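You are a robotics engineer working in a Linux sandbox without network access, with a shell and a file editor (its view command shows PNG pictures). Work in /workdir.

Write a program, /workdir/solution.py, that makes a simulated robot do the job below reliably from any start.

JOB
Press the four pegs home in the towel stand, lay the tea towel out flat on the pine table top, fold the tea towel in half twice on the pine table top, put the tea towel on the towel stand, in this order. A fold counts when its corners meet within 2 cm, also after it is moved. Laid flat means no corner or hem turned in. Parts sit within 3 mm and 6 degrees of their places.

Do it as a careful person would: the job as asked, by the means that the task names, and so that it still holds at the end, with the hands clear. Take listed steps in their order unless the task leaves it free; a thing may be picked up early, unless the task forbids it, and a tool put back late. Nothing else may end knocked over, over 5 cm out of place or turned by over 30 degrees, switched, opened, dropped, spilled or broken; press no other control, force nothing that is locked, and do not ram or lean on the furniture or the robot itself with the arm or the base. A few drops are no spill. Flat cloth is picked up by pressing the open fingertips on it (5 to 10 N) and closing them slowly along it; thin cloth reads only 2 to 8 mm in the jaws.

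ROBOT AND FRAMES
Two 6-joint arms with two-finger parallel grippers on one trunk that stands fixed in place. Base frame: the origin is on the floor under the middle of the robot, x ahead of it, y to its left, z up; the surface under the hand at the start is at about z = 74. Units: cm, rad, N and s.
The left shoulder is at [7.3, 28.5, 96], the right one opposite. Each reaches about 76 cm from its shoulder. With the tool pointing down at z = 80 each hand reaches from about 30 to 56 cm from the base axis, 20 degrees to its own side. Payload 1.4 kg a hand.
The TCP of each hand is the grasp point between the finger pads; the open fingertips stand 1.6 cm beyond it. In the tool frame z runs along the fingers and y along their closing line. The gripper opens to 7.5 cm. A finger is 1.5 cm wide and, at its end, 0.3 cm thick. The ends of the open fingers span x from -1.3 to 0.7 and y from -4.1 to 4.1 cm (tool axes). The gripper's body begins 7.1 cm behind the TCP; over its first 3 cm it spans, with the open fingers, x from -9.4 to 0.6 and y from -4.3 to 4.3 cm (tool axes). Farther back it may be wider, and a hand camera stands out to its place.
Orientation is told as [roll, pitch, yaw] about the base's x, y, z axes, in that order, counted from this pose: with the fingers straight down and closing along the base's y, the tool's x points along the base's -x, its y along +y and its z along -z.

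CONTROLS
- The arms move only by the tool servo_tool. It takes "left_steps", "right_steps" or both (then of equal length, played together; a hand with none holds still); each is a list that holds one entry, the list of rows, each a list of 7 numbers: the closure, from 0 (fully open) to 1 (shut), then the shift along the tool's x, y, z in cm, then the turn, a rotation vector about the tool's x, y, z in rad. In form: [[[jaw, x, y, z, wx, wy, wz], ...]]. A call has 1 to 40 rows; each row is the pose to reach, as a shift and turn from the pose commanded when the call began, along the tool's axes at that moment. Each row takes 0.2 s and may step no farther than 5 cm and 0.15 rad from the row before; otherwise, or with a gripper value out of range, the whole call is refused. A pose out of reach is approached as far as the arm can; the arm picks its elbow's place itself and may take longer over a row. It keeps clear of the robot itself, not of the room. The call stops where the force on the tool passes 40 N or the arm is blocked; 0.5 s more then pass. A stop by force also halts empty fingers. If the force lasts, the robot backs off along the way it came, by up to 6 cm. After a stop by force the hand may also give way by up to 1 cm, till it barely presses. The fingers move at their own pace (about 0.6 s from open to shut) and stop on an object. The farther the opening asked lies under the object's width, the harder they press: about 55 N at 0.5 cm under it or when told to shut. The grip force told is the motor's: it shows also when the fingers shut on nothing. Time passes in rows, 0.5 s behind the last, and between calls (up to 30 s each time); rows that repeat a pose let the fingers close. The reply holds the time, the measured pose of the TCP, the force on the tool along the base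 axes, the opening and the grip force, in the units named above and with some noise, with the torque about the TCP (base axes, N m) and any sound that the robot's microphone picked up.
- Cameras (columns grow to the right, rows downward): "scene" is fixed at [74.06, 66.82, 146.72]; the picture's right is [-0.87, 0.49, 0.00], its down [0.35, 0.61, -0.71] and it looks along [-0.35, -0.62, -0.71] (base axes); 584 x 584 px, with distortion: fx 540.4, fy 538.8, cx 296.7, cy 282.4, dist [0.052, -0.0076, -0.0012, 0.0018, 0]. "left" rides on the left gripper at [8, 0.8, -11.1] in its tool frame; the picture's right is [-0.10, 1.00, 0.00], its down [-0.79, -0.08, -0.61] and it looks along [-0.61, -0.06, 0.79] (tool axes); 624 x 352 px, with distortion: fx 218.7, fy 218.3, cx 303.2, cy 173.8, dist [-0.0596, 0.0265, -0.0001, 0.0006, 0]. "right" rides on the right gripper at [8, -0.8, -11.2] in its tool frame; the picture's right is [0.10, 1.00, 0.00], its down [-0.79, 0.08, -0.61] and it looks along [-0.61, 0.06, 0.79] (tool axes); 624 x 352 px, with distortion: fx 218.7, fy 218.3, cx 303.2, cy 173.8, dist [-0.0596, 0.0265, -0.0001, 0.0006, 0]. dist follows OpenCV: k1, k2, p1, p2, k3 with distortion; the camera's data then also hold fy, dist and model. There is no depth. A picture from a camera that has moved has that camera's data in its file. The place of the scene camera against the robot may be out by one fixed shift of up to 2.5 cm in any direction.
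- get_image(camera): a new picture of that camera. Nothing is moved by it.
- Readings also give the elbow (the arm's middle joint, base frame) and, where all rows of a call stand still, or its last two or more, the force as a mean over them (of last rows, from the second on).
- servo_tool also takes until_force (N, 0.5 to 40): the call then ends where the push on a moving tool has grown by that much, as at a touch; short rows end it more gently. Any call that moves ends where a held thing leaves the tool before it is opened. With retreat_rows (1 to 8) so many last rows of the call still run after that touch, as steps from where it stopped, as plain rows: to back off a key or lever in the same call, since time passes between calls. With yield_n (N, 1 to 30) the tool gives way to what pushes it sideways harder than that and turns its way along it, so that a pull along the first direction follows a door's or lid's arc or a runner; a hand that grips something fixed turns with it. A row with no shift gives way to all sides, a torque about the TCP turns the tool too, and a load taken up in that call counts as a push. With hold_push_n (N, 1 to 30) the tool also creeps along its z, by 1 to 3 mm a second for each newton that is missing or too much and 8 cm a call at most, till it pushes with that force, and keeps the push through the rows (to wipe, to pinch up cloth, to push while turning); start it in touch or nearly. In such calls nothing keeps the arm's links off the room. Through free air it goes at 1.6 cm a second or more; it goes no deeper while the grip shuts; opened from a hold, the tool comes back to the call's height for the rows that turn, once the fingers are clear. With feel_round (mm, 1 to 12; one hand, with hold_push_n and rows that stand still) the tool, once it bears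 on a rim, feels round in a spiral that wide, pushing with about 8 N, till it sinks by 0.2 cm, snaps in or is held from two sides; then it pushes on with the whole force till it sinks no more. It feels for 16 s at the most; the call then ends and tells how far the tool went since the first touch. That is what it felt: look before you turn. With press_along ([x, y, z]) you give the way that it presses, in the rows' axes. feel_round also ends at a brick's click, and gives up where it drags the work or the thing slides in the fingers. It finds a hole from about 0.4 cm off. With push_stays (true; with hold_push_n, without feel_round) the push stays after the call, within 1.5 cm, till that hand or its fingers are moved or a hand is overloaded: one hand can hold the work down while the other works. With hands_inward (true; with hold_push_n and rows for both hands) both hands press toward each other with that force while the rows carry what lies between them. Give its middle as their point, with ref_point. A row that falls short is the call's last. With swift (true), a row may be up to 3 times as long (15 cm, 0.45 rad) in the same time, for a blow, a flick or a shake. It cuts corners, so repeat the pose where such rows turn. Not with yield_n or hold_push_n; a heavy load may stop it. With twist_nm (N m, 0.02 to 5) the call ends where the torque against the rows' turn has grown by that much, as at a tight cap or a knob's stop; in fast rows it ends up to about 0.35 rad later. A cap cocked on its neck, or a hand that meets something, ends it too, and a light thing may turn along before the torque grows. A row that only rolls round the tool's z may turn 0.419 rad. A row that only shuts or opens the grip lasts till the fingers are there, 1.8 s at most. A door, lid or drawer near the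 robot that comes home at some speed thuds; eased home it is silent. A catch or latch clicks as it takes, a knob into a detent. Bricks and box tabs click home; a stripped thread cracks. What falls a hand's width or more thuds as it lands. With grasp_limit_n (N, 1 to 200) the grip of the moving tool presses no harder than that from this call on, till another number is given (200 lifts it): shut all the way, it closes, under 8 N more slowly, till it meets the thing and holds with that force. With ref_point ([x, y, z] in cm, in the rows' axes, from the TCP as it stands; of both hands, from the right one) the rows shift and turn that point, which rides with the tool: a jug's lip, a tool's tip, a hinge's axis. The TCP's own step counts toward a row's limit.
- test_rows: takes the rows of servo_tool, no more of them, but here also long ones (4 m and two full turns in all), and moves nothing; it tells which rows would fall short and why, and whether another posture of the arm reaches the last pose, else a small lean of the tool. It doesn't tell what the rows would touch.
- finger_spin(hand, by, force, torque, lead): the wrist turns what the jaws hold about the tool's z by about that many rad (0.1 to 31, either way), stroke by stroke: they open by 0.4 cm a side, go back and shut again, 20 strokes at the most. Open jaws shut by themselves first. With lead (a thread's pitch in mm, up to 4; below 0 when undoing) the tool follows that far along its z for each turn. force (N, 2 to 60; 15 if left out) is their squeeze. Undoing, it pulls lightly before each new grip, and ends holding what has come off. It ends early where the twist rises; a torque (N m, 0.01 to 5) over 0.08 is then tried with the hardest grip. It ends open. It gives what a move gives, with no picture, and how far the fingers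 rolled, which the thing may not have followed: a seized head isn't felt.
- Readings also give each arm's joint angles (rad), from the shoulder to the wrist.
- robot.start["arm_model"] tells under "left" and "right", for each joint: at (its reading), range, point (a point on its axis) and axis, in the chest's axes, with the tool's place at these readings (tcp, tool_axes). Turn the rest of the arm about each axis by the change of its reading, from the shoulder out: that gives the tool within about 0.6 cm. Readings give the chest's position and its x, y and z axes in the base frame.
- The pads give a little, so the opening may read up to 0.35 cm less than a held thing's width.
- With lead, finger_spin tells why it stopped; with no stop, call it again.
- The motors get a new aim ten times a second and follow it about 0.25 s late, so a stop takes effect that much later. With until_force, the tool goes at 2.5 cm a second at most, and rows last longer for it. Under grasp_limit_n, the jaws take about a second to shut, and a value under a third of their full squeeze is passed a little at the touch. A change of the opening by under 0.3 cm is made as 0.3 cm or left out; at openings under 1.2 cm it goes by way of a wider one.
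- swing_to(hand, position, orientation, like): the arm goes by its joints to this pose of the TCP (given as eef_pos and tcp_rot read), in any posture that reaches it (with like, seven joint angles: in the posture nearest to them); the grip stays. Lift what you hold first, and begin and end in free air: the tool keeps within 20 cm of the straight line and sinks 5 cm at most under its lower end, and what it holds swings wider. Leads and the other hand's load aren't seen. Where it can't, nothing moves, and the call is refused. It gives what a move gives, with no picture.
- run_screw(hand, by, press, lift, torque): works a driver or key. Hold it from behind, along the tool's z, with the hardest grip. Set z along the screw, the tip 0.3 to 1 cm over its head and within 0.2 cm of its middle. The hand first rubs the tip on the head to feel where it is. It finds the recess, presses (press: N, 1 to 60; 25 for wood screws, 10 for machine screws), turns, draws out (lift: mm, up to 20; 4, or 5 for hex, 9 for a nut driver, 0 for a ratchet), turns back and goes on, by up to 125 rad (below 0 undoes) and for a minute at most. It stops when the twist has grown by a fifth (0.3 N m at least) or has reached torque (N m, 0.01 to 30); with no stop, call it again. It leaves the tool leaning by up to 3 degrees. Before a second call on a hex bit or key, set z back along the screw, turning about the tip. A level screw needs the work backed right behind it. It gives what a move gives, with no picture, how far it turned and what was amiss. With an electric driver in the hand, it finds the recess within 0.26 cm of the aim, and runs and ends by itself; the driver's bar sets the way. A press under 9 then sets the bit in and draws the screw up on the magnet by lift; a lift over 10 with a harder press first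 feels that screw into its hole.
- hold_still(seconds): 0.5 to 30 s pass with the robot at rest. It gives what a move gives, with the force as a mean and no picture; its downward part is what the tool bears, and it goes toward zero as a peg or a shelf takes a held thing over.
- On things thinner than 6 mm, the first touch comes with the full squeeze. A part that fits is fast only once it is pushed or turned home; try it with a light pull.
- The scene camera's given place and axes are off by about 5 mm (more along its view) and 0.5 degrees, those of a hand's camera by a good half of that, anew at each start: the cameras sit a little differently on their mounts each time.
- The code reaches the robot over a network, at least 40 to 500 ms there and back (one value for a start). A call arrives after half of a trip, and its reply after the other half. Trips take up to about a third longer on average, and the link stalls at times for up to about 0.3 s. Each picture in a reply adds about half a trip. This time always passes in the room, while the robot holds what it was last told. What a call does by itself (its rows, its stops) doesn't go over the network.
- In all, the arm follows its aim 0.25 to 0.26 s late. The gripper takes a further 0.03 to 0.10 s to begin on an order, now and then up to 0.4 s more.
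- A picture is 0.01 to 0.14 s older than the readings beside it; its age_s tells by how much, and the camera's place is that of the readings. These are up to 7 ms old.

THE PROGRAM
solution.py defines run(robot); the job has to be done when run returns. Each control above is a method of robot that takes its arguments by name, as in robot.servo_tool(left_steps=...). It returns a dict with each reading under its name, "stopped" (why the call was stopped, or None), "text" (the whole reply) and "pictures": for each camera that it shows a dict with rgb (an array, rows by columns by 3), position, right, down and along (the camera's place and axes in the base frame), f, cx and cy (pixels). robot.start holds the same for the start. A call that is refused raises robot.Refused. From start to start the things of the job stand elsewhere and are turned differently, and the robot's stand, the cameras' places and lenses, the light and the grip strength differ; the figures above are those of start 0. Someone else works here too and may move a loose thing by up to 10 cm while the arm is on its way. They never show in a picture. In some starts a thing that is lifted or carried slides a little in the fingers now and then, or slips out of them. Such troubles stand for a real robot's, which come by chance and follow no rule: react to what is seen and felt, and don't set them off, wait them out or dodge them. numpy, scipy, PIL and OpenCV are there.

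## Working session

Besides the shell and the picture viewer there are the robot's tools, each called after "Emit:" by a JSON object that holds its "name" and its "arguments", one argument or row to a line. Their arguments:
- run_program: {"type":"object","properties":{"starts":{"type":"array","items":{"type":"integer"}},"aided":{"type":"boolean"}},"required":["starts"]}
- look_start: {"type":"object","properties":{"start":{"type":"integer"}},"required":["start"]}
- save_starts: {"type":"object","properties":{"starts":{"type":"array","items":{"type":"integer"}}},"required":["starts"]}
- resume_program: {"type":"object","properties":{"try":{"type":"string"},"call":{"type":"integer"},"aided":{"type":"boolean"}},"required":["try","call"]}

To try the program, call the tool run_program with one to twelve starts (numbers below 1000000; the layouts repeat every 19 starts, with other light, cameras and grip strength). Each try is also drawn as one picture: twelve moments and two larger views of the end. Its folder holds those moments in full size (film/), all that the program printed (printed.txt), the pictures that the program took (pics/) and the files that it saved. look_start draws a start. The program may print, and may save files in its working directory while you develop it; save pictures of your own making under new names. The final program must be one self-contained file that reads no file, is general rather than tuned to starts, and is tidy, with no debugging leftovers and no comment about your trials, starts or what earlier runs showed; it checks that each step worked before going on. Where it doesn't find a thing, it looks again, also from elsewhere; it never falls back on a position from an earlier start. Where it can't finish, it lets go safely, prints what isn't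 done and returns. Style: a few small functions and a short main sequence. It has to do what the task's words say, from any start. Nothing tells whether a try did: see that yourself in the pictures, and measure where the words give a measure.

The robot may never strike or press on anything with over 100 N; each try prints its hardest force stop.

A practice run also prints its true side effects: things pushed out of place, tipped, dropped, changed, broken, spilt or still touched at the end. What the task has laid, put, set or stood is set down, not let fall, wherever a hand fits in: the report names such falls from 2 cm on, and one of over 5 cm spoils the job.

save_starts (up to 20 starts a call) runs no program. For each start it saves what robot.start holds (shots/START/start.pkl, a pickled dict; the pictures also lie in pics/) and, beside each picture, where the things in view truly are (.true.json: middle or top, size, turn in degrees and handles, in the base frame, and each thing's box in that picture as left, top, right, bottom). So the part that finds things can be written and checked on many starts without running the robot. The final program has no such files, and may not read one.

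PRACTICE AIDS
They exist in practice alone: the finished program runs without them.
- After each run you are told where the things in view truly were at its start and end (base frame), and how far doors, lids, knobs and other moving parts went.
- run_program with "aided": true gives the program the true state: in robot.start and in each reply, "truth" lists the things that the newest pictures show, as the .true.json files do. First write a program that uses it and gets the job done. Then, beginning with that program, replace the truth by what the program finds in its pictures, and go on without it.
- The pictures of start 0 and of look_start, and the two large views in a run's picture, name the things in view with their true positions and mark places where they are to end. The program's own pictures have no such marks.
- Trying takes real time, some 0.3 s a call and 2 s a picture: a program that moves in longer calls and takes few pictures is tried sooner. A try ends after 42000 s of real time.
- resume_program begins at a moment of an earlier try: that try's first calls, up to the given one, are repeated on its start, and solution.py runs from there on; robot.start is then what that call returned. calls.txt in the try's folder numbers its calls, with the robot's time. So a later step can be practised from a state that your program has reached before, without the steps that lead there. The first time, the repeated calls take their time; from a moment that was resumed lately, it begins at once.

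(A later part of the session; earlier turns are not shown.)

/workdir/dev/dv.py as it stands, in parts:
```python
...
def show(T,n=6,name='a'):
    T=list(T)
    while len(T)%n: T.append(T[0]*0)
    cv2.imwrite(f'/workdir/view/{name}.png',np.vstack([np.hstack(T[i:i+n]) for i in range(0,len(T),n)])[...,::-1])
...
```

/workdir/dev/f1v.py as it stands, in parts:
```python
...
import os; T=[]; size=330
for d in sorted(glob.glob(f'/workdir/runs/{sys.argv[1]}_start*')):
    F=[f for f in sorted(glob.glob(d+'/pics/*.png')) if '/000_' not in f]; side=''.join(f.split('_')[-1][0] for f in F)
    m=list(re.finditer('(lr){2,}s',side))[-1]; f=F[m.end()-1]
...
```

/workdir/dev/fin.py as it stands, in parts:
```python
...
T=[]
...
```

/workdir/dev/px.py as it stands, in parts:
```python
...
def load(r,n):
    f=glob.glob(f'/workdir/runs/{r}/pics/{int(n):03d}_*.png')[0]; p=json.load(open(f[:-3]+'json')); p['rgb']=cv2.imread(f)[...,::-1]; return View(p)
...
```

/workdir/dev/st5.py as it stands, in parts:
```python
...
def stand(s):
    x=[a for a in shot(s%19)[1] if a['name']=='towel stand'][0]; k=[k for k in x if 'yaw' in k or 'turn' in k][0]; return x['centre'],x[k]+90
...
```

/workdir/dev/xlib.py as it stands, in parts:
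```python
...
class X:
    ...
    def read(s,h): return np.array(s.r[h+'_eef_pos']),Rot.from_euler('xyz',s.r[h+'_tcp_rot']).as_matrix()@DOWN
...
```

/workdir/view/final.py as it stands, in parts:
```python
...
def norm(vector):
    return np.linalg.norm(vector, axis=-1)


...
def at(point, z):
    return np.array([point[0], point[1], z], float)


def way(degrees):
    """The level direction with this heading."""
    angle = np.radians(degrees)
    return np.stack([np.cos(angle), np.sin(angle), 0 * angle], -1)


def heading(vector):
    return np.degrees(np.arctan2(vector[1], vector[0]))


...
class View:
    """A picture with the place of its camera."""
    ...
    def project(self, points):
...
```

Emit:
{"name": "run_program", "arguments": {
  "starts": [394,395,396,397,398,399,400,401,402,403,404,405]
}}

```text
start 394: the program ran to its end; ended at 961 s after 562 calls; force stops 0; side effects: none; picture: runs/185_start394/film.png
truly, at the start (base frame, cm): towel stand middle [52.2, 27.8, 74.8], turned -106.0 degrees; pine peg middle [36.8, -23.6, 77.4], turned -91.0 degrees; pine peg middle [36.7, -28.8, 77.4], turned -91.0 degrees; pine peg middle [36.6, -34.0, 77.4], turned -91.0 degrees; pine peg middle [36.5, -39.2, 77.4], turned -91.0 degrees; tea towel middle [58.4, -30.1, 75.2], its own corners [[44.1, -16.2, 74.1], [46.0, -40.5, 74.1], [71.2, -42.8, 74.1], [70.9, -19.5, 74.1]], 48% lying open; pine table top top [69.5, 40.0, 74.0], turned -90.0 degrees; towel stand top [52.2, 27.8, 75.7], turned -106.0 degrees; peg tray middle [36.6, -31.4, 74.6], turned -91.0 degrees
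truly, at the end (base frame, cm): towel stand middle [52.1, 27.8, 74.8], turned -106.0 degrees; pine peg middle [43.7, 42.8, 77.5], turned 0.0 degrees; pine peg middle [67.2, 36.1, 77.5], turned -7.0 degrees; pine peg middle [60.5, 12.7, 77.5], turned -19.0 degrees; pine peg middle [37.0, 19.4, 77.5], turned -9.0 degrees; tea towel middle [52.4, 28.1, 76.3], its own corners [[40.3, 27.1, 76.2], [40.1, 27.0, 75.8], [40.0, 27.5, 75.9], [40.5, 27.2, 76.1]], 27% lying open; pine table top top [69.5, 40.0, 74.0], turned -90.0 degrees; towel stand top [52.1, 27.8, 75.7], turned -106.0 degrees; peg tray middle [36.6, -31.4, 74.6], turned -91.0 degrees

start 395: the program ran to its end; ended at 899 s after 574 calls; force stops 0; side effects: none; picture: runs/185_start395/film.png
truly, at the start (base frame, cm): towel stand middle [51.7, 41.1, 74.8], turned -104.0 degrees; pine peg middle [36.8, -19.1, 77.4], turned -89.0 degrees; pine peg middle [36.9, -24.3, 77.4], turned -89.0 degrees; pine peg middle [36.9, -29.5, 77.4], turned -89.0 degrees; pine peg middle [37.0, -34.7, 77.4], turned -89.0 degrees; tea towel middle [58.4, -30.1, 75.2], its own corners [[44.1, -16.2, 74.1], [46.0, -40.5, 74.1], [71.2, -42.8, 74.1], [70.9, -19.5, 74.1]], 48% lying open; pine table top top [69.5, 40.0, 74.0], turned -90.0 degrees; towel stand top [51.7, 41.1, 75.7], turned -104.0 degrees; peg tray middle [36.9, -26.9, 74.6], turned -89.0 degrees
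truly, at the end (base frame, cm): towel stand middle [51.4, 41.0, 74.8], turned -104.0 degrees; pine peg middle [60.3, 26.2, 77.5], turned -28.0 degrees; pine peg middle [66.3, 49.9, 77.5], turned 2.0 degrees; pine peg middle [42.6, 55.8, 77.5], turned 21.0 degrees; pine peg middle [36.6, 32.1, 77.5], turned 8.0 degrees; tea towel middle [53.1, 40.1, 76.5], its own corners [[41.3, 37.4, 76.1], [41.4, 36.1, 75.8], [41.9, 36.1, 76.0], [42.1, 40.0, 76.0]], 25% lying open; pine table top top [69.5, 40.0, 74.0], turned -90.0 degrees; towel stand top [51.4, 41.0, 75.7], turned -104.0 degrees; peg tray middle [36.9, -26.9, 74.6], turned -89.0 degrees

start 396: the program ran to its end; ended at 951 s after 647 calls; force stops 0; side effects: none; picture: runs/185_start396/film.png
truly, at the start (base frame, cm): towel stand middle [49.5, 39.2, 74.8], turned -81.0 degrees; pine peg middle [36.6, -23.7, 77.4], turned -91.0 degrees; pine peg middle [36.5, -28.9, 77.4], turned -91.0 degrees; pine peg middle [36.4, -34.1, 77.4], turned -91.0 degrees; pine peg middle [36.3, -39.3, 77.4], turned -91.0 degrees; tea towel middle [58.4, -30.1, 75.2], its own corners [[44.1, -16.2, 74.1], [46.0, -40.5, 74.1], [71.2, -42.8, 74.1], [70.9, -19.5, 74.1]], 48% lying open; pine table top top [69.5, 40.0, 74.0], turned -90.0 degrees; towel stand top [49.5, 39.2, 75.7], turned -81.0 degrees; peg tray middle [36.4, -31.5, 74.6], turned -91.0 degrees
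truly, at the end (base frame, cm): towel stand middle [49.4, 39.1, 74.8], turned -82.0 degrees; pine peg middle [59.6, 53.0, 77.5], turned 7.0 degrees; pine peg middle [35.5, 49.4, 77.5], turned 18.0 degrees; pine peg middle [63.3, 28.9, 77.5], turned 6.0 degrees; pine peg middle [39.1, 25.3, 77.5], turned 6.0 degrees; tea towel middle [49.9, 39.5, 76.3], its own corners [[38.6, 34.3, 76.2], [38.9, 34.1, 75.8], [38.9, 34.1, 76.0], [38.8, 35.3, 76.2]], 26% lying open; pine table top top [69.5, 40.0, 74.0], turned -90.0 degrees; towel stand top [49.4, 39.1, 75.7], turned -82.0 degrees; peg tray middle [36.4, -31.5, 74.6], turned -91.0 degrees

start 397: the program ran to its end; ended at 897 s after 563 calls; force stops 0; side effects: none; picture: runs/185_start397/film.png
truly, at the start (base frame, cm): towel stand middle [49.2, 34.2, 74.8], turned -74.0 degrees; pine peg middle [37.0, -23.4, 77.4], turned -89.0 degrees; pine peg middle [37.1, -28.6, 77.4], turned -89.0 degrees; pine peg middle [37.1, -33.8, 77.4], turned -89.0 degrees; pine peg middle [37.2, -39.0, 77.4], turned -89.0 degrees; tea towel middle [58.4, -30.1, 75.2], its own corners [[44.1, -16.2, 74.1], [46.0, -40.5, 74.1], [71.2, -42.8, 74.1], [70.9, -19.5, 74.1]], 48% lying open; pine table top top [69.5, 40.0, 74.0], turned -90.0 degrees; towel stand top [49.2, 34.2, 75.7], turned -74.0 degrees; peg tray middle [37.1, -31.2, 74.6], turned -89.0 degrees
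truly, at the end (base frame, cm): towel stand middle [49.1, 34.2, 74.8], turned -74.0 degrees; pine peg middle [57.6, 49.2, 77.5], turned 3.0 degrees; pine peg middle [34.1, 42.6, 77.5], turned 14.0 degrees; pine peg middle [64.2, 25.7, 77.5], turned 4.0 degrees; pine peg middle [40.7, 19.1, 77.5], turned -9.0 degrees; tea towel middle [48.4, 34.7, 76.5], its own corners [[38.4, 28.8, 76.6], [38.8, 28.3, 75.8], [38.4, 29.0, 75.9], [38.7, 29.6, 76.3]], 24% lying open; pine table top top [69.5, 40.0, 74.0], turned -90.0 degrees; towel stand top [49.1, 34.2, 75.7], turned -74.0 degrees; peg tray middle [37.1, -31.2, 74.6], turned -89.0 degrees

start 398: the program ran to its end; ended at 832 s after 575 calls; force stops 0; side effects: none; picture: runs/185_start398/film.png
truly, at the start (base frame, cm): towel stand middle [51.1, 36.0, 74.8], turned -68.0 degrees; pine peg middle [37.5, -20.9, 77.4], turned -89.0 degrees; pine peg middle [37.6, -26.1, 77.4], turned -89.0 degrees; pine peg middle [37.7, -31.3, 77.4], turned -89.0 degrees; pine peg middle [37.8, -36.5, 77.4], turned -89.0 degrees; tea towel middle [58.4, -30.1, 75.2], its own corners [[44.1, -16.2, 74.1], [46.0, -40.5, 74.1], [71.2, -42.8, 74.1], [70.9, -19.5, 74.1]], 48% lying open; pine table top top [69.5, 40.0, 74.0], turned -90.0 degrees; towel stand top [51.1, 36.0, 75.7], turned -68.0 degrees; peg tray middle [37.7, -28.7, 74.6], turned -89.0 degrees
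truly, at the end (base frame, cm): towel stand middle [51.1, 36.0, 74.8], turned -68.0 degrees; pine peg middle [35.2, 42.6, 77.5], turned 3.0 degrees; pine peg middle [57.8, 51.9, 77.5], turned 9.0 degrees; pine peg middle [67.0, 29.3, 77.5], turned -5.0 degrees; pine peg middle [44.4, 20.0, 77.5], turned -8.0 degrees; tea towel middle [52.3, 36.1, 76.1], its own corners [[41.6, 29.1, 76.2], [41.7, 29.9, 75.8], [41.5, 30.0, 76.0], [41.5, 30.9, 76.2]], 27% lying open; pine table top top [69.5, 40.0, 74.0], turned -90.0 degrees; towel stand top [51.1, 36.0, 75.7], turned -68.0 degrees; peg tray middle [37.7, -28.7, 74.6], turned -89.0 degrees

start 399: the program ran to its end; ended at 827 s after 550 calls; force stops 0; side effects: none; picture: runs/185_start399/film.png
truly, at the start (base frame, cm): towel stand middle [47.8, 27.0, 74.8], turned -93.0 degrees; pine peg middle [35.9, -19.9, 77.4], turned -88.0 degrees; pine peg middle [36.2, -25.0, 77.4], turned -88.0 degrees; pine peg middle [36.4, -30.2, 77.4], turned -88.0 degrees; pine peg middle [36.6, -35.4, 77.4], turned -88.0 degrees; tea towel middle [58.4, -30.1, 75.2], its own corners [[44.1, -16.2, 74.1], [46.0, -40.5, 74.1], [71.2, -42.8, 74.1], [70.9, -19.5, 74.1]], 48% lying open; pine table top top [69.5, 40.0, 74.0], turned -90.0 degrees; towel stand top [47.8, 27.0, 75.7], turned -93.0 degrees; peg tray middle [36.3, -27.6, 74.6], turned -88.0 degrees
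truly, at the end (base frame, cm): towel stand middle [47.8, 27.0, 74.8], turned -94.0 degrees; pine peg middle [59.2, 14.1, 77.5], turned -36.0 degrees; pine peg middle [60.8, 38.5, 77.5], turned -7.0 degrees; pine peg middle [36.4, 40.0, 77.5], turned 11.0 degrees; pine peg middle [34.7, 15.8, 77.6], turned -17.0 degrees; tea towel middle [47.5, 27.0, 76.4], its own corners [[36.2, 25.8, 76.3], [36.0, 25.5, 75.8], [35.7, 25.9, 76.0], [35.9, 25.8, 76.1]], 26% lying open; pine table top top [69.5, 40.0, 74.0], turned -90.0 degrees; towel stand top [47.8, 27.0, 75.7], turned -94.0 degrees; peg tray middle [36.3, -27.6, 74.6], turned -88.0 degrees

start 400: the program ran to its end; ended at 1006 s after 626 calls; force stops 0; side effects: none; picture: runs/185_start400/film.png
truly, at the start (base frame, cm): towel stand middle [51.6, 34.0, 74.8], turned -111.0 degrees; pine peg middle [37.6, -23.8, 77.4], turned -94.0 degrees; pine peg middle [37.2, -29.0, 77.4], turned -94.0 degrees; pine peg middle [36.9, -34.2, 77.4], turned -94.0 degrees; pine peg middle [36.5, -39.4, 77.4], turned -94.0 degrees; tea towel middle [58.4, -30.1, 75.2], its own corners [[44.1, -16.2, 74.1], [46.0, -40.5, 74.1], [71.2, -42.8, 74.1], [70.9, -19.5, 74.1]], 48% lying open; pine table top top [69.5, 40.0, 74.0], turned -90.0 degrees; towel stand top [51.6, 34.0, 75.7], turned -111.0 degrees; peg tray middle [37.1, -31.6, 74.6], turned -94.0 degrees
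truly, at the end (base frame, cm): towel stand middle [51.0, 33.9, 74.8], turned -111.0 degrees; pine peg middle [43.9, 49.6, 77.6], turned 8.0 degrees; pine peg middle [66.7, 41.0, 77.5], turned -3.0 degrees; pine peg middle [35.1, 26.8, 77.5], turned -6.0 degrees; pine peg middle [58.1, 18.2, 77.5], turned -4.0 degrees; tea towel middle [52.2, 34.5, 76.9], its own corners [[40.2, 32.3, 76.0], [40.9, 32.7, 75.8], [40.7, 32.5, 76.0], [40.7, 33.9, 76.0]], 25% lying open; pine table top top [69.5, 40.0, 74.0], turned -90.0 degrees; towel stand top [51.0, 33.9, 75.7], turned -111.0 degrees; peg tray middle [37.0, -31.7, 74.6], turned -94.0 degrees

start 401: the program ran to its end; ended at 804 s after 551 calls; force stops 0; side effects: none; picture: runs/185_start401/film.png
truly, at the start (base frame, cm): towel stand middle [49.7, 41.4, 74.8], turned -82.0 degrees; pine peg middle [37.3, -19.6, 77.4], turned -95.0 degrees; pine peg middle [36.9, -24.8, 77.4], turned -95.0 degrees; pine peg middle [36.5, -30.0, 77.4], turned -95.0 degrees; pine peg middle [36.0, -35.2, 77.4], turned -95.0 degrees; tea towel middle [58.4, -30.1, 75.2], its own corners [[44.1, -16.2, 74.1], [46.0, -40.5, 74.1], [71.2, -42.8, 74.1], [70.9, -19.5, 74.1]], 48% lying open; pine table top top [69.5, 40.0, 74.0], turned -90.0 degrees; towel stand top [49.7, 41.4, 75.7], turned -82.0 degrees; peg tray middle [36.7, -27.4, 74.6], turned -95.0 degrees
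truly, at the end (base frame, cm): towel stand middle [49.6, 41.4, 74.8], turned -82.0 degrees; pine peg middle [63.3, 30.9, 77.5], turned -28.0 degrees; pine peg middle [35.9, 51.9, 77.5], turned 18.0 degrees; pine peg middle [60.1, 55.1, 77.6], turned 12.0 degrees; pine peg middle [39.0, 27.7, 77.5], turned -8.0 degrees; tea towel middle [50.9, 42.1, 76.4], its own corners [[39.4, 37.3, 76.3], [39.5, 37.8, 75.8], [39.6, 38.2, 76.0], [39.5, 38.6, 76.1]], 26% lying open; pine table top top [69.5, 40.0, 74.0], turned -90.0 degrees; towel stand top [49.6, 41.4, 75.7], turned -82.0 degrees; peg tray middle [36.7, -27.4, 74.6], turned -94.0 degrees

start 402: the program ran to its end; ended at 976 s after 538 calls; force stops 0; side effects: none; picture: runs/185_start402/film.png
truly, at the start (base frame, cm): towel stand middle [51.1, 34.1, 74.8], turned -65.0 degrees; pine peg middle [35.9, -23.4, 77.4], turned -89.0 degrees; pine peg middle [36.0, -28.6, 77.4], turned -89.0 degrees; pine peg middle [36.1, -33.8, 77.4], turned -89.0 degrees; pine peg middle [36.2, -39.0, 77.4], turned -89.0 degrees; tea towel middle [58.4, -30.1, 75.2], its own corners [[44.1, -16.2, 74.1], [46.0, -40.5, 74.1], [71.2, -42.8, 74.1], [70.9, -19.5, 74.1]], 48% lying open; pine table top top [69.5, 40.0, 74.0], turned -90.0 degrees; towel stand top [51.1, 34.1, 75.7], turned -65.0 degrees; peg tray middle [36.0, -31.2, 74.6], turned -89.0 degrees
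truly, at the end (base frame, cm): towel stand middle [51.0, 34.1, 74.8], turned -65.0 degrees; pine peg middle [34.8, 40.1, 77.5], turned 1.0 degrees; pine peg middle [57.0, 50.3, 77.5], turned 9.0 degrees; pine peg middle [67.2, 28.1, 77.5], turned 2.0 degrees; pine peg middle [45.0, 17.9, 77.5], turned -7.0 degrees; tea towel middle [51.7, 35.5, 76.1], its own corners [[41.8, 27.5, 76.2], [41.9, 27.9, 75.8], [42.1, 27.9, 76.0], [41.4, 28.9, 76.1]], 27% lying open; pine table top top [69.5, 40.0, 74.0], turned -90.0 degrees; towel stand top [51.0, 34.1, 75.7], turned -65.0 degrees; peg tray middle [36.0, -31.2, 74.6], turned -89.0 degrees

start 403: the program ran to its end; ended at 941 s after 572 calls; force stops 0; side effects: none; picture: runs/185_start403/film.png
truly, at the start (base frame, cm): towel stand middle [52.1, 24.2, 74.8], turned -116.0 degrees; pine peg middle [36.4, -20.9, 77.4], turned -86.0 degrees; pine peg middle [36.8, -26.1, 77.4], turned -86.0 degrees; pine peg middle [37.2, -31.3, 77.4], turned -86.0 degrees; pine peg middle [37.5, -36.5, 77.4], turned -86.0 degrees; tea towel middle [58.4, -30.1, 75.2], its own corners [[44.1, -16.2, 74.1], [46.0, -40.5, 74.1], [71.2, -42.8, 74.1], [70.9, -19.5, 74.1]], 48% lying open; pine table top top [69.5, 40.0, 74.0], turned -90.0 degrees; towel stand top [52.1, 24.2, 75.7], turned -116.0 degrees; peg tray middle [37.0, -28.7, 74.6], turned -86.0 degrees
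truly, at the end (base frame, cm): towel stand middle [52.0, 24.1, 74.8], turned -116.0 degrees; pine peg middle [35.6, 18.5, 77.5], turned -37.0 degrees; pine peg middle [46.3, 40.5, 77.5], turned 0.0 degrees; pine peg middle [68.3, 29.8, 77.5], turned 4.0 degrees; pine peg middle [57.6, 7.8, 77.5], turned -12.0 degrees; tea towel middle [52.6, 23.3, 76.3], its own corners [[40.5, 25.5, 76.2], [40.5, 24.5, 75.8], [40.3, 25.7, 75.9], [40.7, 24.8, 76.1]], 27% lying open; pine table top top [69.5, 40.0, 74.0], turned -90.0 degrees; towel stand top [52.0, 24.1, 75.7], turned -116.0 degrees; peg tray middle [37.0, -28.7, 74.6], turned -86.0 degrees

start 404: the program ran to its end; ended at 898 s after 556 calls; force stops 0; side effects: none; picture: runs/185_start404/film.png
truly, at the start (base frame, cm): towel stand middle [49.5, 34.2, 74.8], turned -69.0 degrees; pine peg middle [38.3, -23.5, 77.4], turned -93.0 degrees; pine peg middle [38.0, -28.7, 77.4], turned -93.0 degrees; pine peg middle [37.7, -33.9, 77.4], turned -93.0 degrees; pine peg middle [37.4, -39.1, 77.4], turned -93.0 degrees; tea towel middle [58.4, -30.1, 75.2], its own corners [[44.1, -16.2, 74.1], [46.0, -40.5, 74.1], [71.2, -42.8, 74.1], [70.9, -19.5, 74.1]], 48% lying open; pine table top top [69.5, 40.0, 74.0], turned -90.0 degrees; towel stand top [49.5, 34.2, 75.7], turned -69.0 degrees; peg tray middle [37.8, -31.3, 74.6], turned -93.0 degrees
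truly, at the end (base frame, cm): towel stand middle [49.3, 34.2, 74.8], turned -69.0 degrees; pine peg middle [33.6, 41.3, 77.5], turned 5.0 degrees; pine peg middle [56.4, 49.9, 77.5], turned 3.0 degrees; pine peg middle [65.1, 27.1, 77.5], turned -4.0 degrees; pine peg middle [42.2, 18.5, 77.5], turned -10.0 degrees; tea towel middle [48.8, 34.9, 76.5], its own corners [[38.9, 28.1, 76.3], [39.1, 28.8, 75.8], [38.9, 29.2, 76.0], [38.8, 29.8, 76.1]], 26% lying open; pine table top top [69.5, 40.0, 74.0], turned -90.0 degrees; towel stand top [49.3, 34.2, 75.7], turned -69.0 degrees; peg tray middle [37.8, -31.3, 74.6], turned -93.0 degrees

start 405: the program ran to its end; ended at 859 s after 546 calls; force stops 0; side effects: none; picture: runs/185_start405/film.png
truly, at the start (base frame, cm): towel stand middle [50.0, 33.9, 74.8], turned -97.0 degrees; pine peg middle [35.8, -19.5, 77.4], turned -89.0 degrees; pine peg middle [35.9, -24.7, 77.4], turned -89.0 degrees; pine peg middle [36.0, -29.9, 77.4], turned -89.0 degrees; pine peg middle [36.0, -35.1, 77.4], turned -89.0 degrees; tea towel middle [58.4, -30.1, 75.2], its own corners [[44.1, -16.2, 74.1], [46.0, -40.5, 74.1], [71.2, -42.8, 74.1], [70.9, -19.5, 74.1]], 48% lying open; pine table top top [69.5, 40.0, 74.0], turned -90.0 degrees; towel stand top [50.0, 33.9, 75.7], turned -97.0 degrees; peg tray middle [35.9, -27.3, 74.6], turned -89.0 degrees
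truly, at the end (base frame, cm): towel stand middle [49.9, 33.9, 74.8], turned -97.0 degrees; pine peg middle [60.7, 20.4, 77.5], turned -30.0 degrees; pine peg middle [63.5, 44.6, 77.5], turned -4.0 degrees; pine peg middle [39.2, 47.4, 77.5], turned 19.0 degrees; pine peg middle [36.4, 23.2, 77.5], turned -4.0 degrees; tea towel middle [49.8, 34.1, 76.1], its own corners [[37.5, 30.7, 75.8], [37.8, 31.8, 75.9], [38.0, 32.4, 76.0], [37.8, 32.5, 76.2]], 28% lying open; pine table top top [69.5, 40.0, 74.0], turned -90.0 degrees; towel stand top [49.9, 33.9, 75.7], turned -97.0 degrees; peg tray middle [35.9, -27.3, 74.6], turned -89.0 degrees
```

```bash
cd /workdir; cat >> dev/ends.txt <<'EOF'
394 [[40.3, 27.1, 76.2], [40.1, 27.0, 75.8], [40.0, 27.5, 75.9], [40.5, 27.2, 76.1]]
395 [[41.3, 37.4, 76.1], [41.4, 36.1, 75.8], [41.9, 36.1, 76.0], [42.1, 40.0, 76.0]]
396 [[38.6, 34.3, 76.2], [38.9, 34.1, 75.8], [38.9, 34.1, 76.0], [38.8, 35.3, 76.2]]
397 [[38.4, 28.8, 76.6], [38.8, 28.3, 75.8], [38.4, 29.0, 75.9], [38.7, 29.6, 76.3]]
398 [[41.6, 29.1, 76.2], [41.7, 29.9, 75.8], [41.5, 30.0, 76.0], [41.5, 30.9, 76.2]]
399 [[36.2, 25.8, 76.3], [36.0, 25.5, 75.8], [35.7, 25.9, 76.0], [35.9, 25.8, 76.1]]
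400 [[40.2, 32.3, 76.0], [40.9, 32.7, 75.8], [40.7, 32.5, 76.0], [40.7, 33.9, 76.0]]
401 [[39.4, 37.3, 76.3], [39.5, 37.8, 75.8], [39.6, 38.2, 76.0], [39.5, 38.6, 76.1]]
402 [[41.8, 27.5, 76.2], [41.9, 27.9, 75.8], [42.1, 27.9, 76.0], [41.4, 28.9, 76.1]]
403 [[40.5, 25.5, 76.2], [40.5, 24.5, 75.8], [40.3, 25.7, 75.9], [40.7, 24.8, 76.1]]
404 [[38.9, 28.1, 76.3], [39.1, 28.8, 75.8], [38.9, 29.2, 76.0], [38.8, 29.8, 76.1]]
405 [[37.5, 30.7, 75.8], [37.8, 31.8, 75.9], [38.0, 32.4, 76.0], [37.8, 32.5, 76.2]]
EOF
python3 - <<'EOF'
import numpy as np
for l in open('/workdir/dev/ends.txt').readlines()[-12:]:
    c=np.array(eval(l[4:])); print(l[:3], round(np.linalg.norm(c[:,None]-c,axis=-1).max(),2))
EOF
python3 dev/st5.py 394 | head -14; cat runs/185_start*/printed.txt; cat dev/fin2.py; S=330 C=4 python3 dev/fin2.py $(for s in $(seq 394 405); do echo 185_start$s; done)
```

```text
394 0.62
395 3.97
396 1.27
397 1.4
398 1.8
399 0.62
400 1.68
401 1.32
402 1.46
403 1.22
404 1.71
405 1.87
            A-D u,w  B-C u,w  top-bottom u,w
    394 14 [-0.1 -0.2  0.4 -0.3  0.3  0.2] 0.58
    395 15 [ 0.5 -2.7 -0.4 -0.2 -1.1  2.3] 3.96
    396 16 [ 0.3 -1.0  0.0  0.0 -0.5  0.5] 1.2
    397 17 [ 0.0 -0.9  0.6 -0.5 -0.3  0.5] 1.3
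    398 18 [ 0.6 -1.7  0.2 -0.0 -0.1  0.0] 1.8
    399  0 [ 0.2  0.2  0.5 -0.1  0.1  0.2] 0.51
    400  1 [ 0.6 -1.6  0.0  0.3 -0.6  0.2] 1.68
    401  2 [ 0.5 -1.2  0.1 -0.4 -0.1 -0.1] 1.3
    402  3 [ 0.7 -1.3 -0.2 -0.0 -0.5  0.2] 1.46
    403  4 [-0.7  0.3  1.1 -0.6  0.1  0.2] 1.22
    404  5 [ 0.6 -1.6  0.3 -0.3 -0.1 -0.1] 1.7
    405  6 [ 0.8 -1.6  0.2 -0.6  0.1 -0.5] 1.82
mean [ 0.34 -1.10  0.24 -0.23 -0.22  0.30] sd [ 0.40  0.82  0.38  0.25  0.38  0.67]
exec(open('/workdir/dev/dv.py').read())
import os; T=[]
for r in sys.argv[1:]:
    d='/workdir/runs/'+r
    f=sorted(glob.glob(d+'/pics/*scene.png'))[-1]; p=json.load(open(f[:-3]+'json')); p['rgb']=cv2.imread(f)[...,::-1]; v=View(p)
    z=BOARD+.6; size=int(os.environ.get("S",330)); half=14
    rim,sure=towel_rim([v],np.array([52,32,z]),26,0.2); c=(rim.min(0)+rim.max(0))/2
    s=np.linspace(half,-half,size); g=c+np.stack([*np.meshgrid(s,s,indexing='ij'),np.zeros((size,size))],-1)
    px=v.project(g).astype(np.float32); im=cv2.remap(v.rgb,px[...,0],px[...,1],cv2.INTER_CUBIC)
    im=np.clip(im+1.5*(im-cv2.GaussianBlur(im,(0,0),12)),0,255).astype(np.uint8)
    cv2.line(im,(8,size-8),(8+int(2*size/2/half),size-8),(0,90,255),2)
    cv2.putText(im,d[-3:],(3,13),0,0.45,(0,90,255),1,cv2.LINE_AA); T.append(im)
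show(T,int(os.environ.get("C",3)))
```

View /workdir/view/a.png

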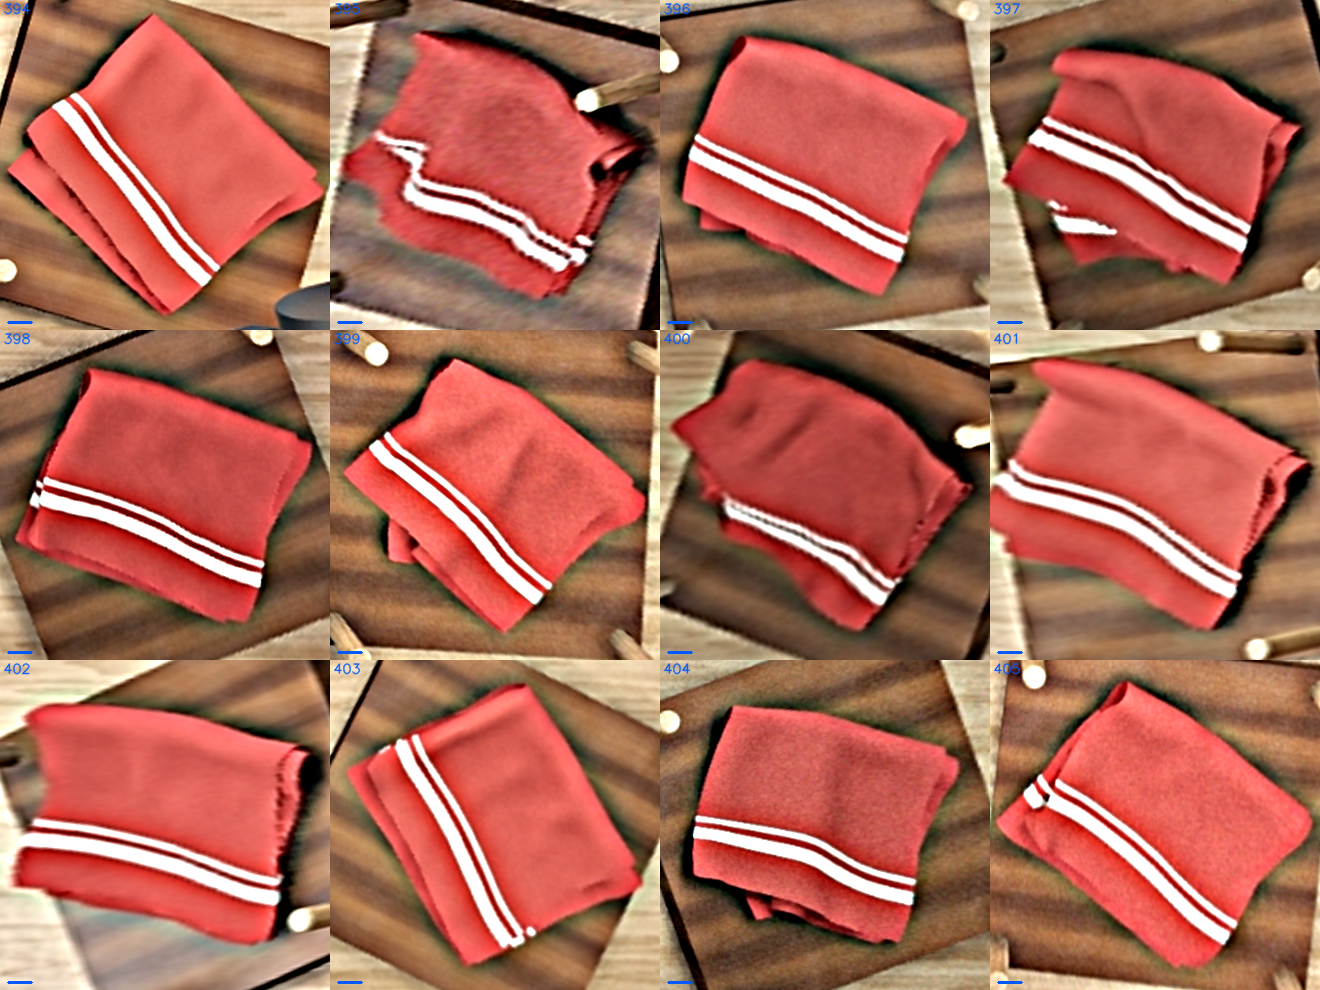

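```bash
cd /workdir; cat dev/x_l3.py; cat dev/x_l2.py | head -40; cat dev/fin.py; for s in 397 399 400 404 395; do echo $s $(ls runs/185_start$s/pics/*.png | tail -14 | sed 's/.*\///; s/_\(.\).*/\1/' | tr '\n' ' '); tail -22 runs/185_start$s/calls.txt | awk '{printf "%s:%s:%s ", $1,$2,substr($4,1,3)}'; echo; done
cat > dev/f2v.py <<'EOF'
exec(open('/workdir/dev/dv.py').read())
import os; T=[]; size=300
for d in sorted(glob.glob(f'/workdir/runs/{sys.argv[1]}_start*')):
    F=[f for f in sorted(glob.glob(d+'/pics/*.png')) if '/000_' not in f]; side=''.join(f.split('_')[-1][0] for f in F)
    m=list(re.finditer('rlrls',side))[-1]; f=F[m.end()-1]
    p=json.load(open(f[:-3]+'json')); p['rgb']=cv2.imread(f)[...,::-1]; v=View(p)
    c=np.array([41.,0,74.5])
    s=np.linspace(15,-15,size); g=c+s[:,None,None]*way(0)+s[None,:,None]*way(90)
    px=v.project(g).astype(np.float32); im=cv2.remap(v.rgb,px[...,0],px[...,1],cv2.INTER_CUBIC)
    im=np.clip(im+2*(im-cv2.GaussianBlur(im,(0,0),10)),0,255).astype(np.uint8)
    cv2.putText(im,d[-3:]+' '+f.split('/')[-1][:3],(3,13),0,0.45,(0,90,255),1,cv2.LINE_AA); T.append(im)
show(T,4)
EOF
python3 dev/f2v.py 185
```

```text
def experiment(robot):
    cell = resumed(robot); arm = cell.left; arm.jaw = 1.0; stand = cell.stand; T = []; size = 220
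    course0 = np.clip(stand[2], *heading(at(stand, 0) - 8 * way(0) - arm.root) + np.array([-8, 45]))
    def shot(name, half=15):
        v = cell.scene(); m = at(stand, BOARD + 0.6) + 1.5 * way(course); s = np.linspace(half, -half, size)
        px = v.project(m + s[:, None, None] * way(course) + s[None, :, None] * way(course + 90)).astype(np.float32); im = cv2.remap(v.rgb, px[..., 0], px[..., 1], cv2.INTER_CUBIC)
        im = np.clip(im + 1.5 * (im - cv2.GaussianBlur(im, (0, 0), size / 25)), 0, 255).astype(np.uint8)
        cv2.line(im, (8, size - 8), (8 + int(size / half), size - 8), (0, 90, 255), 2); cv2.putText(im, name, (3, 12), 0, 0.45, (0, 255, 255), 1, cv2.LINE_AA); T.append(im)
        cv2.imwrite('lay.png', np.hstack(T)[..., ::-1])
    def go(places, **o):
        P = [arm.placed(at(middle, BOARD + p[2]) + p[0] * way(course) + p[1] * way(course + 90), lean(course + y + 90, p[5] if len(p) > 5 else 0) @ lean(course + y, p[3]) @ hand(course + y - 90)) for p in places for y in [p[4] if len(p) > 4 else -2 * p[1]]]
        print([(round(np.degrees(np.arcsin(t[:, 2] @ way(course)))), round(np.degrees(np.arcsin(t[:, 2] @ way(course + 90))))) for _, t in P], end=' ') if SAY else 0
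        arm.move(*P, **o)
    for name, (dc, hang, legs) in VARIANTS.items():
        course = course0 + dc; middle = at(stand, BOARD) - 2.4 * way(course + 90)
        try:
            go(hang, step=2.5, rest=4); go(legs, step=2); shot(name)
        except Trouble as t: print(name, 'failed'); arm.anchor()
        if name != list(VARIANTS)[-1]: go([(-3, 0, 10, 25), (5, 0, 20, 20), (10, 0, 30, 20)], step=2)
        print() if SAY else 0
CUR = [(14, 2.5, 24, 30), (9, 5, 21, 25), (3, 4.2, 15, 20), (-3, 1.5, 8, 25), (-6.5, 0, 3.5, 35), (-8, 0, 1.2, 40)]
def trail2(arm, middle, course, places, **o):
    fast = places[0] == 'swift'; places = places[fast:]
    P = list((arm.placed(at(middle, BOARD + p[2]) + p[0] * way(course) + F * p[1] * way(course + 90), lean(course + F * y, p[3]) @ hand(course + F * (y - 90))) for p in places for y in [p[4] if len(p) > 4 else -2 * p[1]]))
    if fast:
        Q = []
        for a, b in zip([arm.goal()] + P, P):
            n = 1 + int(max(norm(b[0] - a[0]) / 14.7, norm(rotvec(a[1].T @ b[1])) / 0.43)); Q += [between(a, b, (i + 1) / n) for i in range(n)]
        print(len(P), len(Q), play({arm: Q + Q[-1:]}, swift=True))
    else: arm.move(*P, **o)
def experiment(robot):
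    cell = resumed(robot); arm = cell.left; arm.jaw = 1.0; stand = find_stand(cell.scene())
    course = np.clip(stand[2], *heading(at(stand, 0) - 8 * way(0) - arm.root) + np.array([-8, 45]))
    course += DC
    middle = at(stand, BOARD) - F * 2.9 * way(course + 90); T = []; size = 260
    def shot(name, h=0, half=15, v=None):
        v = v or cell.scene(); m = middle + (0.6 + h) * UP + F * 2.5 * way(course + 90) + (3 + h * 0.7) * way(course); s = np.linspace(half, -half, size)
        a, b = (way(course), way(course + 90)) if h == 0 else (UP, unit(np.cross(UP, m - v.eye)))
        px = v.project(m + s[:, None, None] * a + s[None, :, None] * b).astype(np.float32); im = cv2.remap(v.rgb, px[..., 0], px[..., 1], cv2.INTER_CUBIC)
        im = np.clip(im + 1.5 * (im - cv2.GaussianBlur(im, (0, 0), size / 25)), 0, 255).astype(np.uint8)
        cv2.line(im, (8, size - 8), (8 + int(size / half), size - 8), (0, 90, 255), 2); cv2.putText(im, name, (3, 12), 0, 0.45, (0, 255, 255), 1, cv2.LINE_AA); T.append(im)
        cv2.imwrite('lay.png', np.hstack(T)[..., ::-1])
    go = partial(trail2, arm, middle, course)
    print('stand', stand, course)
    if STEP:
        eye = np.array([32, 3, 90.]); cell.right.move(cell.right.placed(eye, lean(heading(middle + 10 * way(course) - eye), 75) @ hand(heading(middle + 10 * way(course) - eye) - 180 * 0)))
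    for name, legs in VARIANTS.items():
        go(legs[0], step=2.5, rest=4); legs = legs[1:]
        if STEP: shot('hang'); shot('hang R', 14, v=cell.right.look())
        for k, leg in enumerate(legs):
            go(leg, step=2)
            if STEP and k < len(legs) - 1: shot(f'{name} {k}'); shot('R', 8, v=cell.right.look())
        shot(name)
        if name != list(VARIANTS)[-1]: go([(-3, 0, 10, 25), (5, 0, 20, 20), (12, 0, 30, 20)], step=2)
exec(open('/workdir/dev/dv.py').read())
run,idx,half,size,cols=sys.argv[1],int(sys.argv[2]),float(sys.argv[3]),int(sys.argv[4]),int(sys.argv[5])
T=[]
for d in sorted(glob.glob(f'/workdir/runs/{run}_start*')):
    f=sorted(glob.glob(d+'/pics/*scene.png'))[idx]; p=json.load(open(f[:-3]+'json')); p['rgb']=cv2.imread(f)[...,::-1]; v=View(p)
    z=BOARD+.6 if idx==-1 else TABLE
    rim,sure=towel_rim([v],np.array([62,8,z]),66,0.2); c=(rim.min(0)+rim.max(0))/2
    s=np.linspace(half,-half,size); g=c+np.stack([*np.meshgrid(s,s,indexing='ij'),np.zeros((size,size))],-1)
    px=v.project(g).astype(np.float32); im=cv2.remap(v.rgb.astype(np.uint8),px[...,0],px[...,1],cv2.INTER_CUBIC)
    r=find_towel([v],z); print(d[-3:],f[-13:-10],None if r is None else (norm(r[0]-np.roll(r[0],-1,0)),round(r[1]/1360,3)))
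    cv2.putText(im,d[-3:],(3,13),0,0.45,(0,90,255),1,cv2.LINE_AA); T.append(im)
show(T,cols,sys.argv[6])
397 521r 526l 534r 536l 539r 554l 562s 563s 566l 575l 591l 593s 602l 610s
542:850.8:ser 543:852.1:hol 544:852.3:get 545:856.2:ser 546:856.5:get 547:863.1:ser 548:868.8:ser 549:870.0:ser 550:871.3:ser 551:874.0:ser 552:877.6:ser 553:881.1:ser 554:882.4:hol 555:882.6:get 556:884.5:ser 557:886.2:ser 558:887.9:ser 559:889.5:ser 560:891.2:ser 561:892.9:ser 562:896.5:ser 563:896.7:get 
399 513r 518l 526r 528l 532r 545l 553s 554s 557l 565l 578l 580s 589l 597s
529:782.8:ser 530:784.1:hol 531:784.2:get 532:788.0:ser 533:788.1:get 534:793.8:ser 535:799.4:ser 536:800.5:ser 537:801.7:ser 538:804.3:ser 539:808.4:ser 540:812.5:ser 541:813.6:hol 542:813.7:get 543:815.4:ser 544:816.9:ser 545:818.5:ser 546:819.9:ser 547:821.4:ser 548:823.0:ser 549:827.0:ser 550:827.2:get 
400 587r 591l 600r 602l 605r 621l 629s 630s 633l 640l 656l 658s 667l 675s
605:958.6:ser 606:959.9:hol 607:960.1:get 608:964.2:ser 609:964.4:get 610:971.0:ser 611:976.9:ser 612:978.0:ser 613:979.4:ser 614:982.1:ser 615:986.1:ser 616:990.1:ser 617:991.3:hol 618:991.5:get 619:993.4:ser 620:995.2:ser 621:996.9:ser 622:998.5:ser 623:1000.2:ser 624:1002.0:ser 625:1005.9:ser 626:1006.1:get 
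404 517l 525r 527l 531r 545l 554s 556s 559s 562l 571l 585l 587s 596l 604s
535:851.8:ser 536:853.0:hol 537:853.3:get 538:857.2:ser 539:857.4:get 540:864.3:ser 541:870.1:ser 542:871.2:ser 543:872.6:ser 544:875.3:ser 545:878.7:ser 546:882.0:ser 547:883.3:hol 548:883.5:get 549:885.4:ser 550:887.2:ser 551:888.9:ser 552:890.5:ser 553:892.2:ser 554:894.0:ser 555:897.4:ser 556:897.7:get 
395 547r 549l 553r 555l 558r 572l 580s 581s 584l 591l 603l 605s 614l 622s
553:853.4:ser 554:854.6:hol 555:854.7:get 556:858.5:ser 557:858.6:get 558:865.5:ser 559:871.3:ser 560:872.4:ser 561:873.6:ser 562:876.3:ser 563:880.0:ser 564:883.7:ser 565:884.9:hol 566:885.1:get 567:886.9:ser 568:888.5:ser 569:890.2:ser 570:891.7:ser 571:893.4:ser 572:895.0:ser 573:898.7:ser 574:898.9:get 
```

View /workdir/view/a.png

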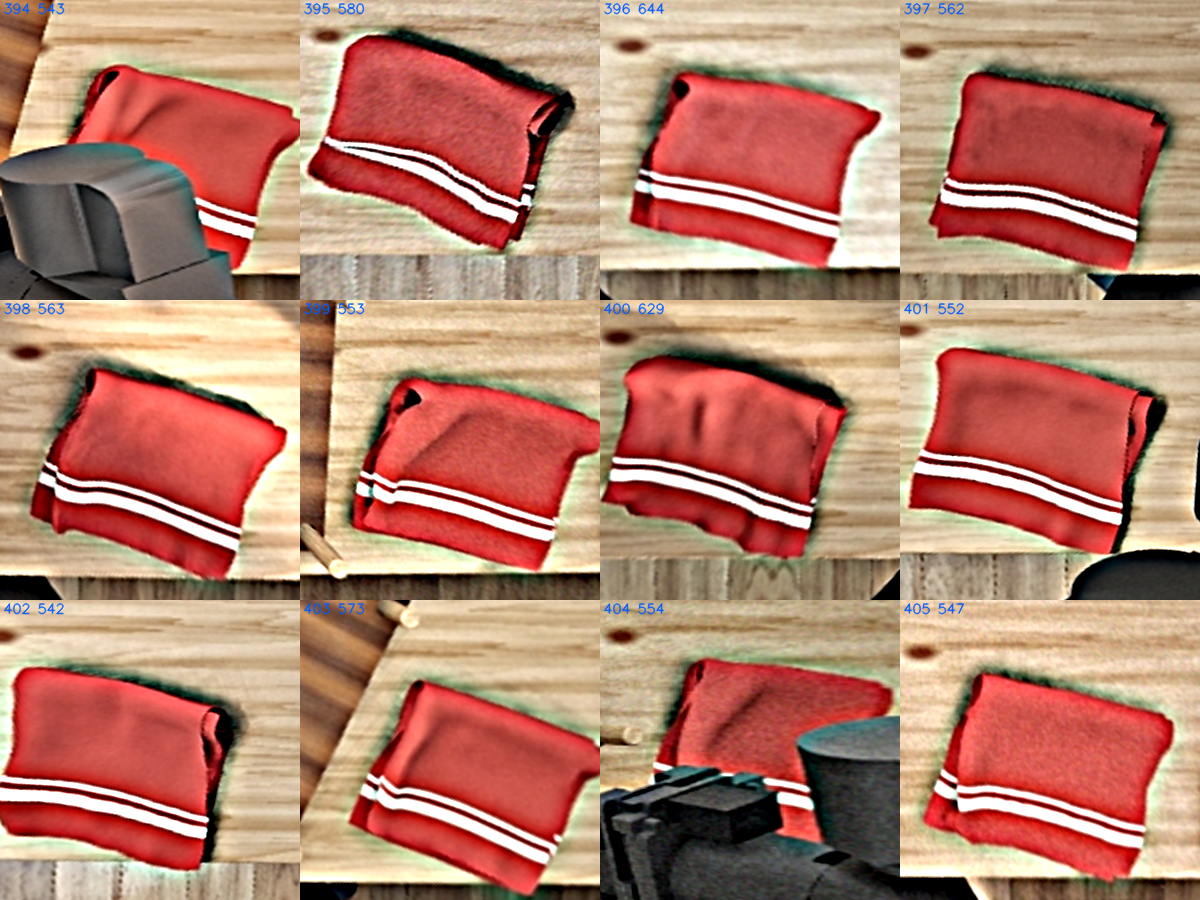

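Emit:
{"name": "save_starts", "arguments": {
  "starts": [394,395,396,397,398,399,400,401,402,403,404,405]
}}

```text
shots/394: start.pkl, pics/000_scene.true.json, pics/000_right.true.json, pics/000_left.true.json
shots/395: start.pkl, pics/000_scene.true.json, pics/000_right.true.json, pics/000_left.true.json
shots/396: start.pkl, pics/000_scene.true.json, pics/000_right.true.json, pics/000_left.true.json
shots/397: start.pkl, pics/000_scene.true.json, pics/000_right.true.json, pics/000_left.true.json
shots/398: start.pkl, pics/000_scene.true.json, pics/000_right.true.json, pics/000_left.true.json
shots/399: start.pkl, pics/000_scene.true.json, pics/000_right.true.json, pics/000_left.true.json
shots/400: start.pkl, pics/000_scene.true.json, pics/000_right.true.json, pics/000_left.true.json
shots/401: start.pkl, pics/000_scene.true.json, pics/000_right.true.json, pics/000_left.true.json
shots/402: start.pkl, pics/000_scene.true.json, pics/000_right.true.json, pics/000_left.true.json
shots/403: start.pkl, pics/000_scene.true.json, pics/000_right.true.json, pics/000_left.true.json
shots/404: start.pkl, pics/000_scene.true.json, pics/000_right.true.json, pics/000_left.true.json
shots/405: start.pkl, pics/000_scene.true.json, pics/000_right.true.json, pics/000_left.true.json
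```

```bash
cd /workdir; S=220 C=6 python3 dev/fin2.py $(ls -d runs/172_* runs/175_* runs/183_* | sed 's/runs.//' | grep -v 175_start376); python3 - <<'EOF'
import sys,io,contextlib; sys.argv=['',400]
with contextlib.redirect_stdout(io.StringIO()): exec(open('/workdir/dev/st5.py').read())
for l in range(19):
    c,y=stand(l); o=heading(at(c,0)-[8,0,0]-[6,30,0]); k=np.clip(y,o-8,o+45)
    print(l,[s for s in range(359,406) if s%19==l],'yaw %.0f out %.0f course-yaw %.0f veer %.0f'%(y,o,k-y,k-max(k-22,o-15)))
EOF
grep -n "def follow_stand" -A14 src/*.py | cut -d- -f3- ; grep -n "def locate_stand" -A12 src/p6_cell.py
```

```text
0 [361, 380, 399] yaw -3 out -5 course-yaw 0 veer 17
1 [362, 381, 400] yaw -21 out 6 course-yaw 19 veer 7
2 [363, 382, 401] yaw 8 out 18 course-yaw 2 veer 7
3 [364, 383, 402] yaw 25 out 6 course-yaw 0 veer 22
4 [365, 384, 403] yaw -26 out -9 course-yaw 9 veer 7
5 [366, 385, 404] yaw 21 out 7 course-yaw 0 veer 22
6 [367, 386, 405] yaw -7 out 6 course-yaw 5 veer 7
7 [368, 387] yaw 16 out 17 course-yaw 0 veer 14
8 [369, 388] yaw 18 out 0 course-yaw 0 veer 22
9 [370, 389] yaw -5 out 9 course-yaw 6 veer 7
10 [371, 390] yaw 15 out -1 course-yaw 0 veer 22
11 [372, 391] yaw -10 out 11 course-yaw 13 veer 7
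12 [373, 392] yaw 19 out 7 course-yaw 0 veer 22
13 [374, 393] yaw -21 out -5 course-yaw 8 veer 7
14 [375, 394] yaw -16 out -3 course-yaw 5 veer 7
15 [376, 395] yaw -14 out 16 course-yaw 22 veer 7
16 [377, 396] yaw 9 out 15 course-yaw 0 veer 9
17 [359, 378, 397] yaw 16 out 7 course-yaw 0 veer 22
18 [360, 379, 398] yaw 22 out 9 course-yaw 0 veer 22
src/p3_find.py:38:def follow_stand(view, known):
    """The stand's known place, or a new one if that fits the view better."""
    def merit(stand):
        return edge_merit(view, board_outline(view.eye, np.insert(stand, 2, BOARD)[None]), browner_inside, 1).mean()

    seen = find_stand(view)
    return known if seen is None or norm((seen - known)[:2]) > 12 else max(known, seen, key=merit)


def find_hole(view, guess, spread, least=0.45):
    """The middle of a hole near guess and at its height, or None."""
    rim = guess + HOLE_RADIUS * way(np.arange(0, 360, 10.0))
    shift, merit = fit(view, lambda v: rim + v[:, None], black_inside, [0, 0, 0], [spread, spread, 0], blur=1.5)
    return guess + shift if merit > least else None

30:    def locate_stand(self):
31-        for view in self.stand_views():
32-            self.stand = find_stand(view)
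33-            if self.stand is not None:
34-                return self.stand
35-        raise Trouble("the stand is not to be seen")
36-
37-
38-def sight_holes(view, stand):
39-    """The middles of the stand's holes as a view shows them whose camera may be turned and shifted a little."""
40-    def askew(points, v):
41-        return view.eye + v[:, None, 3:] + (points - view.eye) @ rot(v[:, :3])
42-
```

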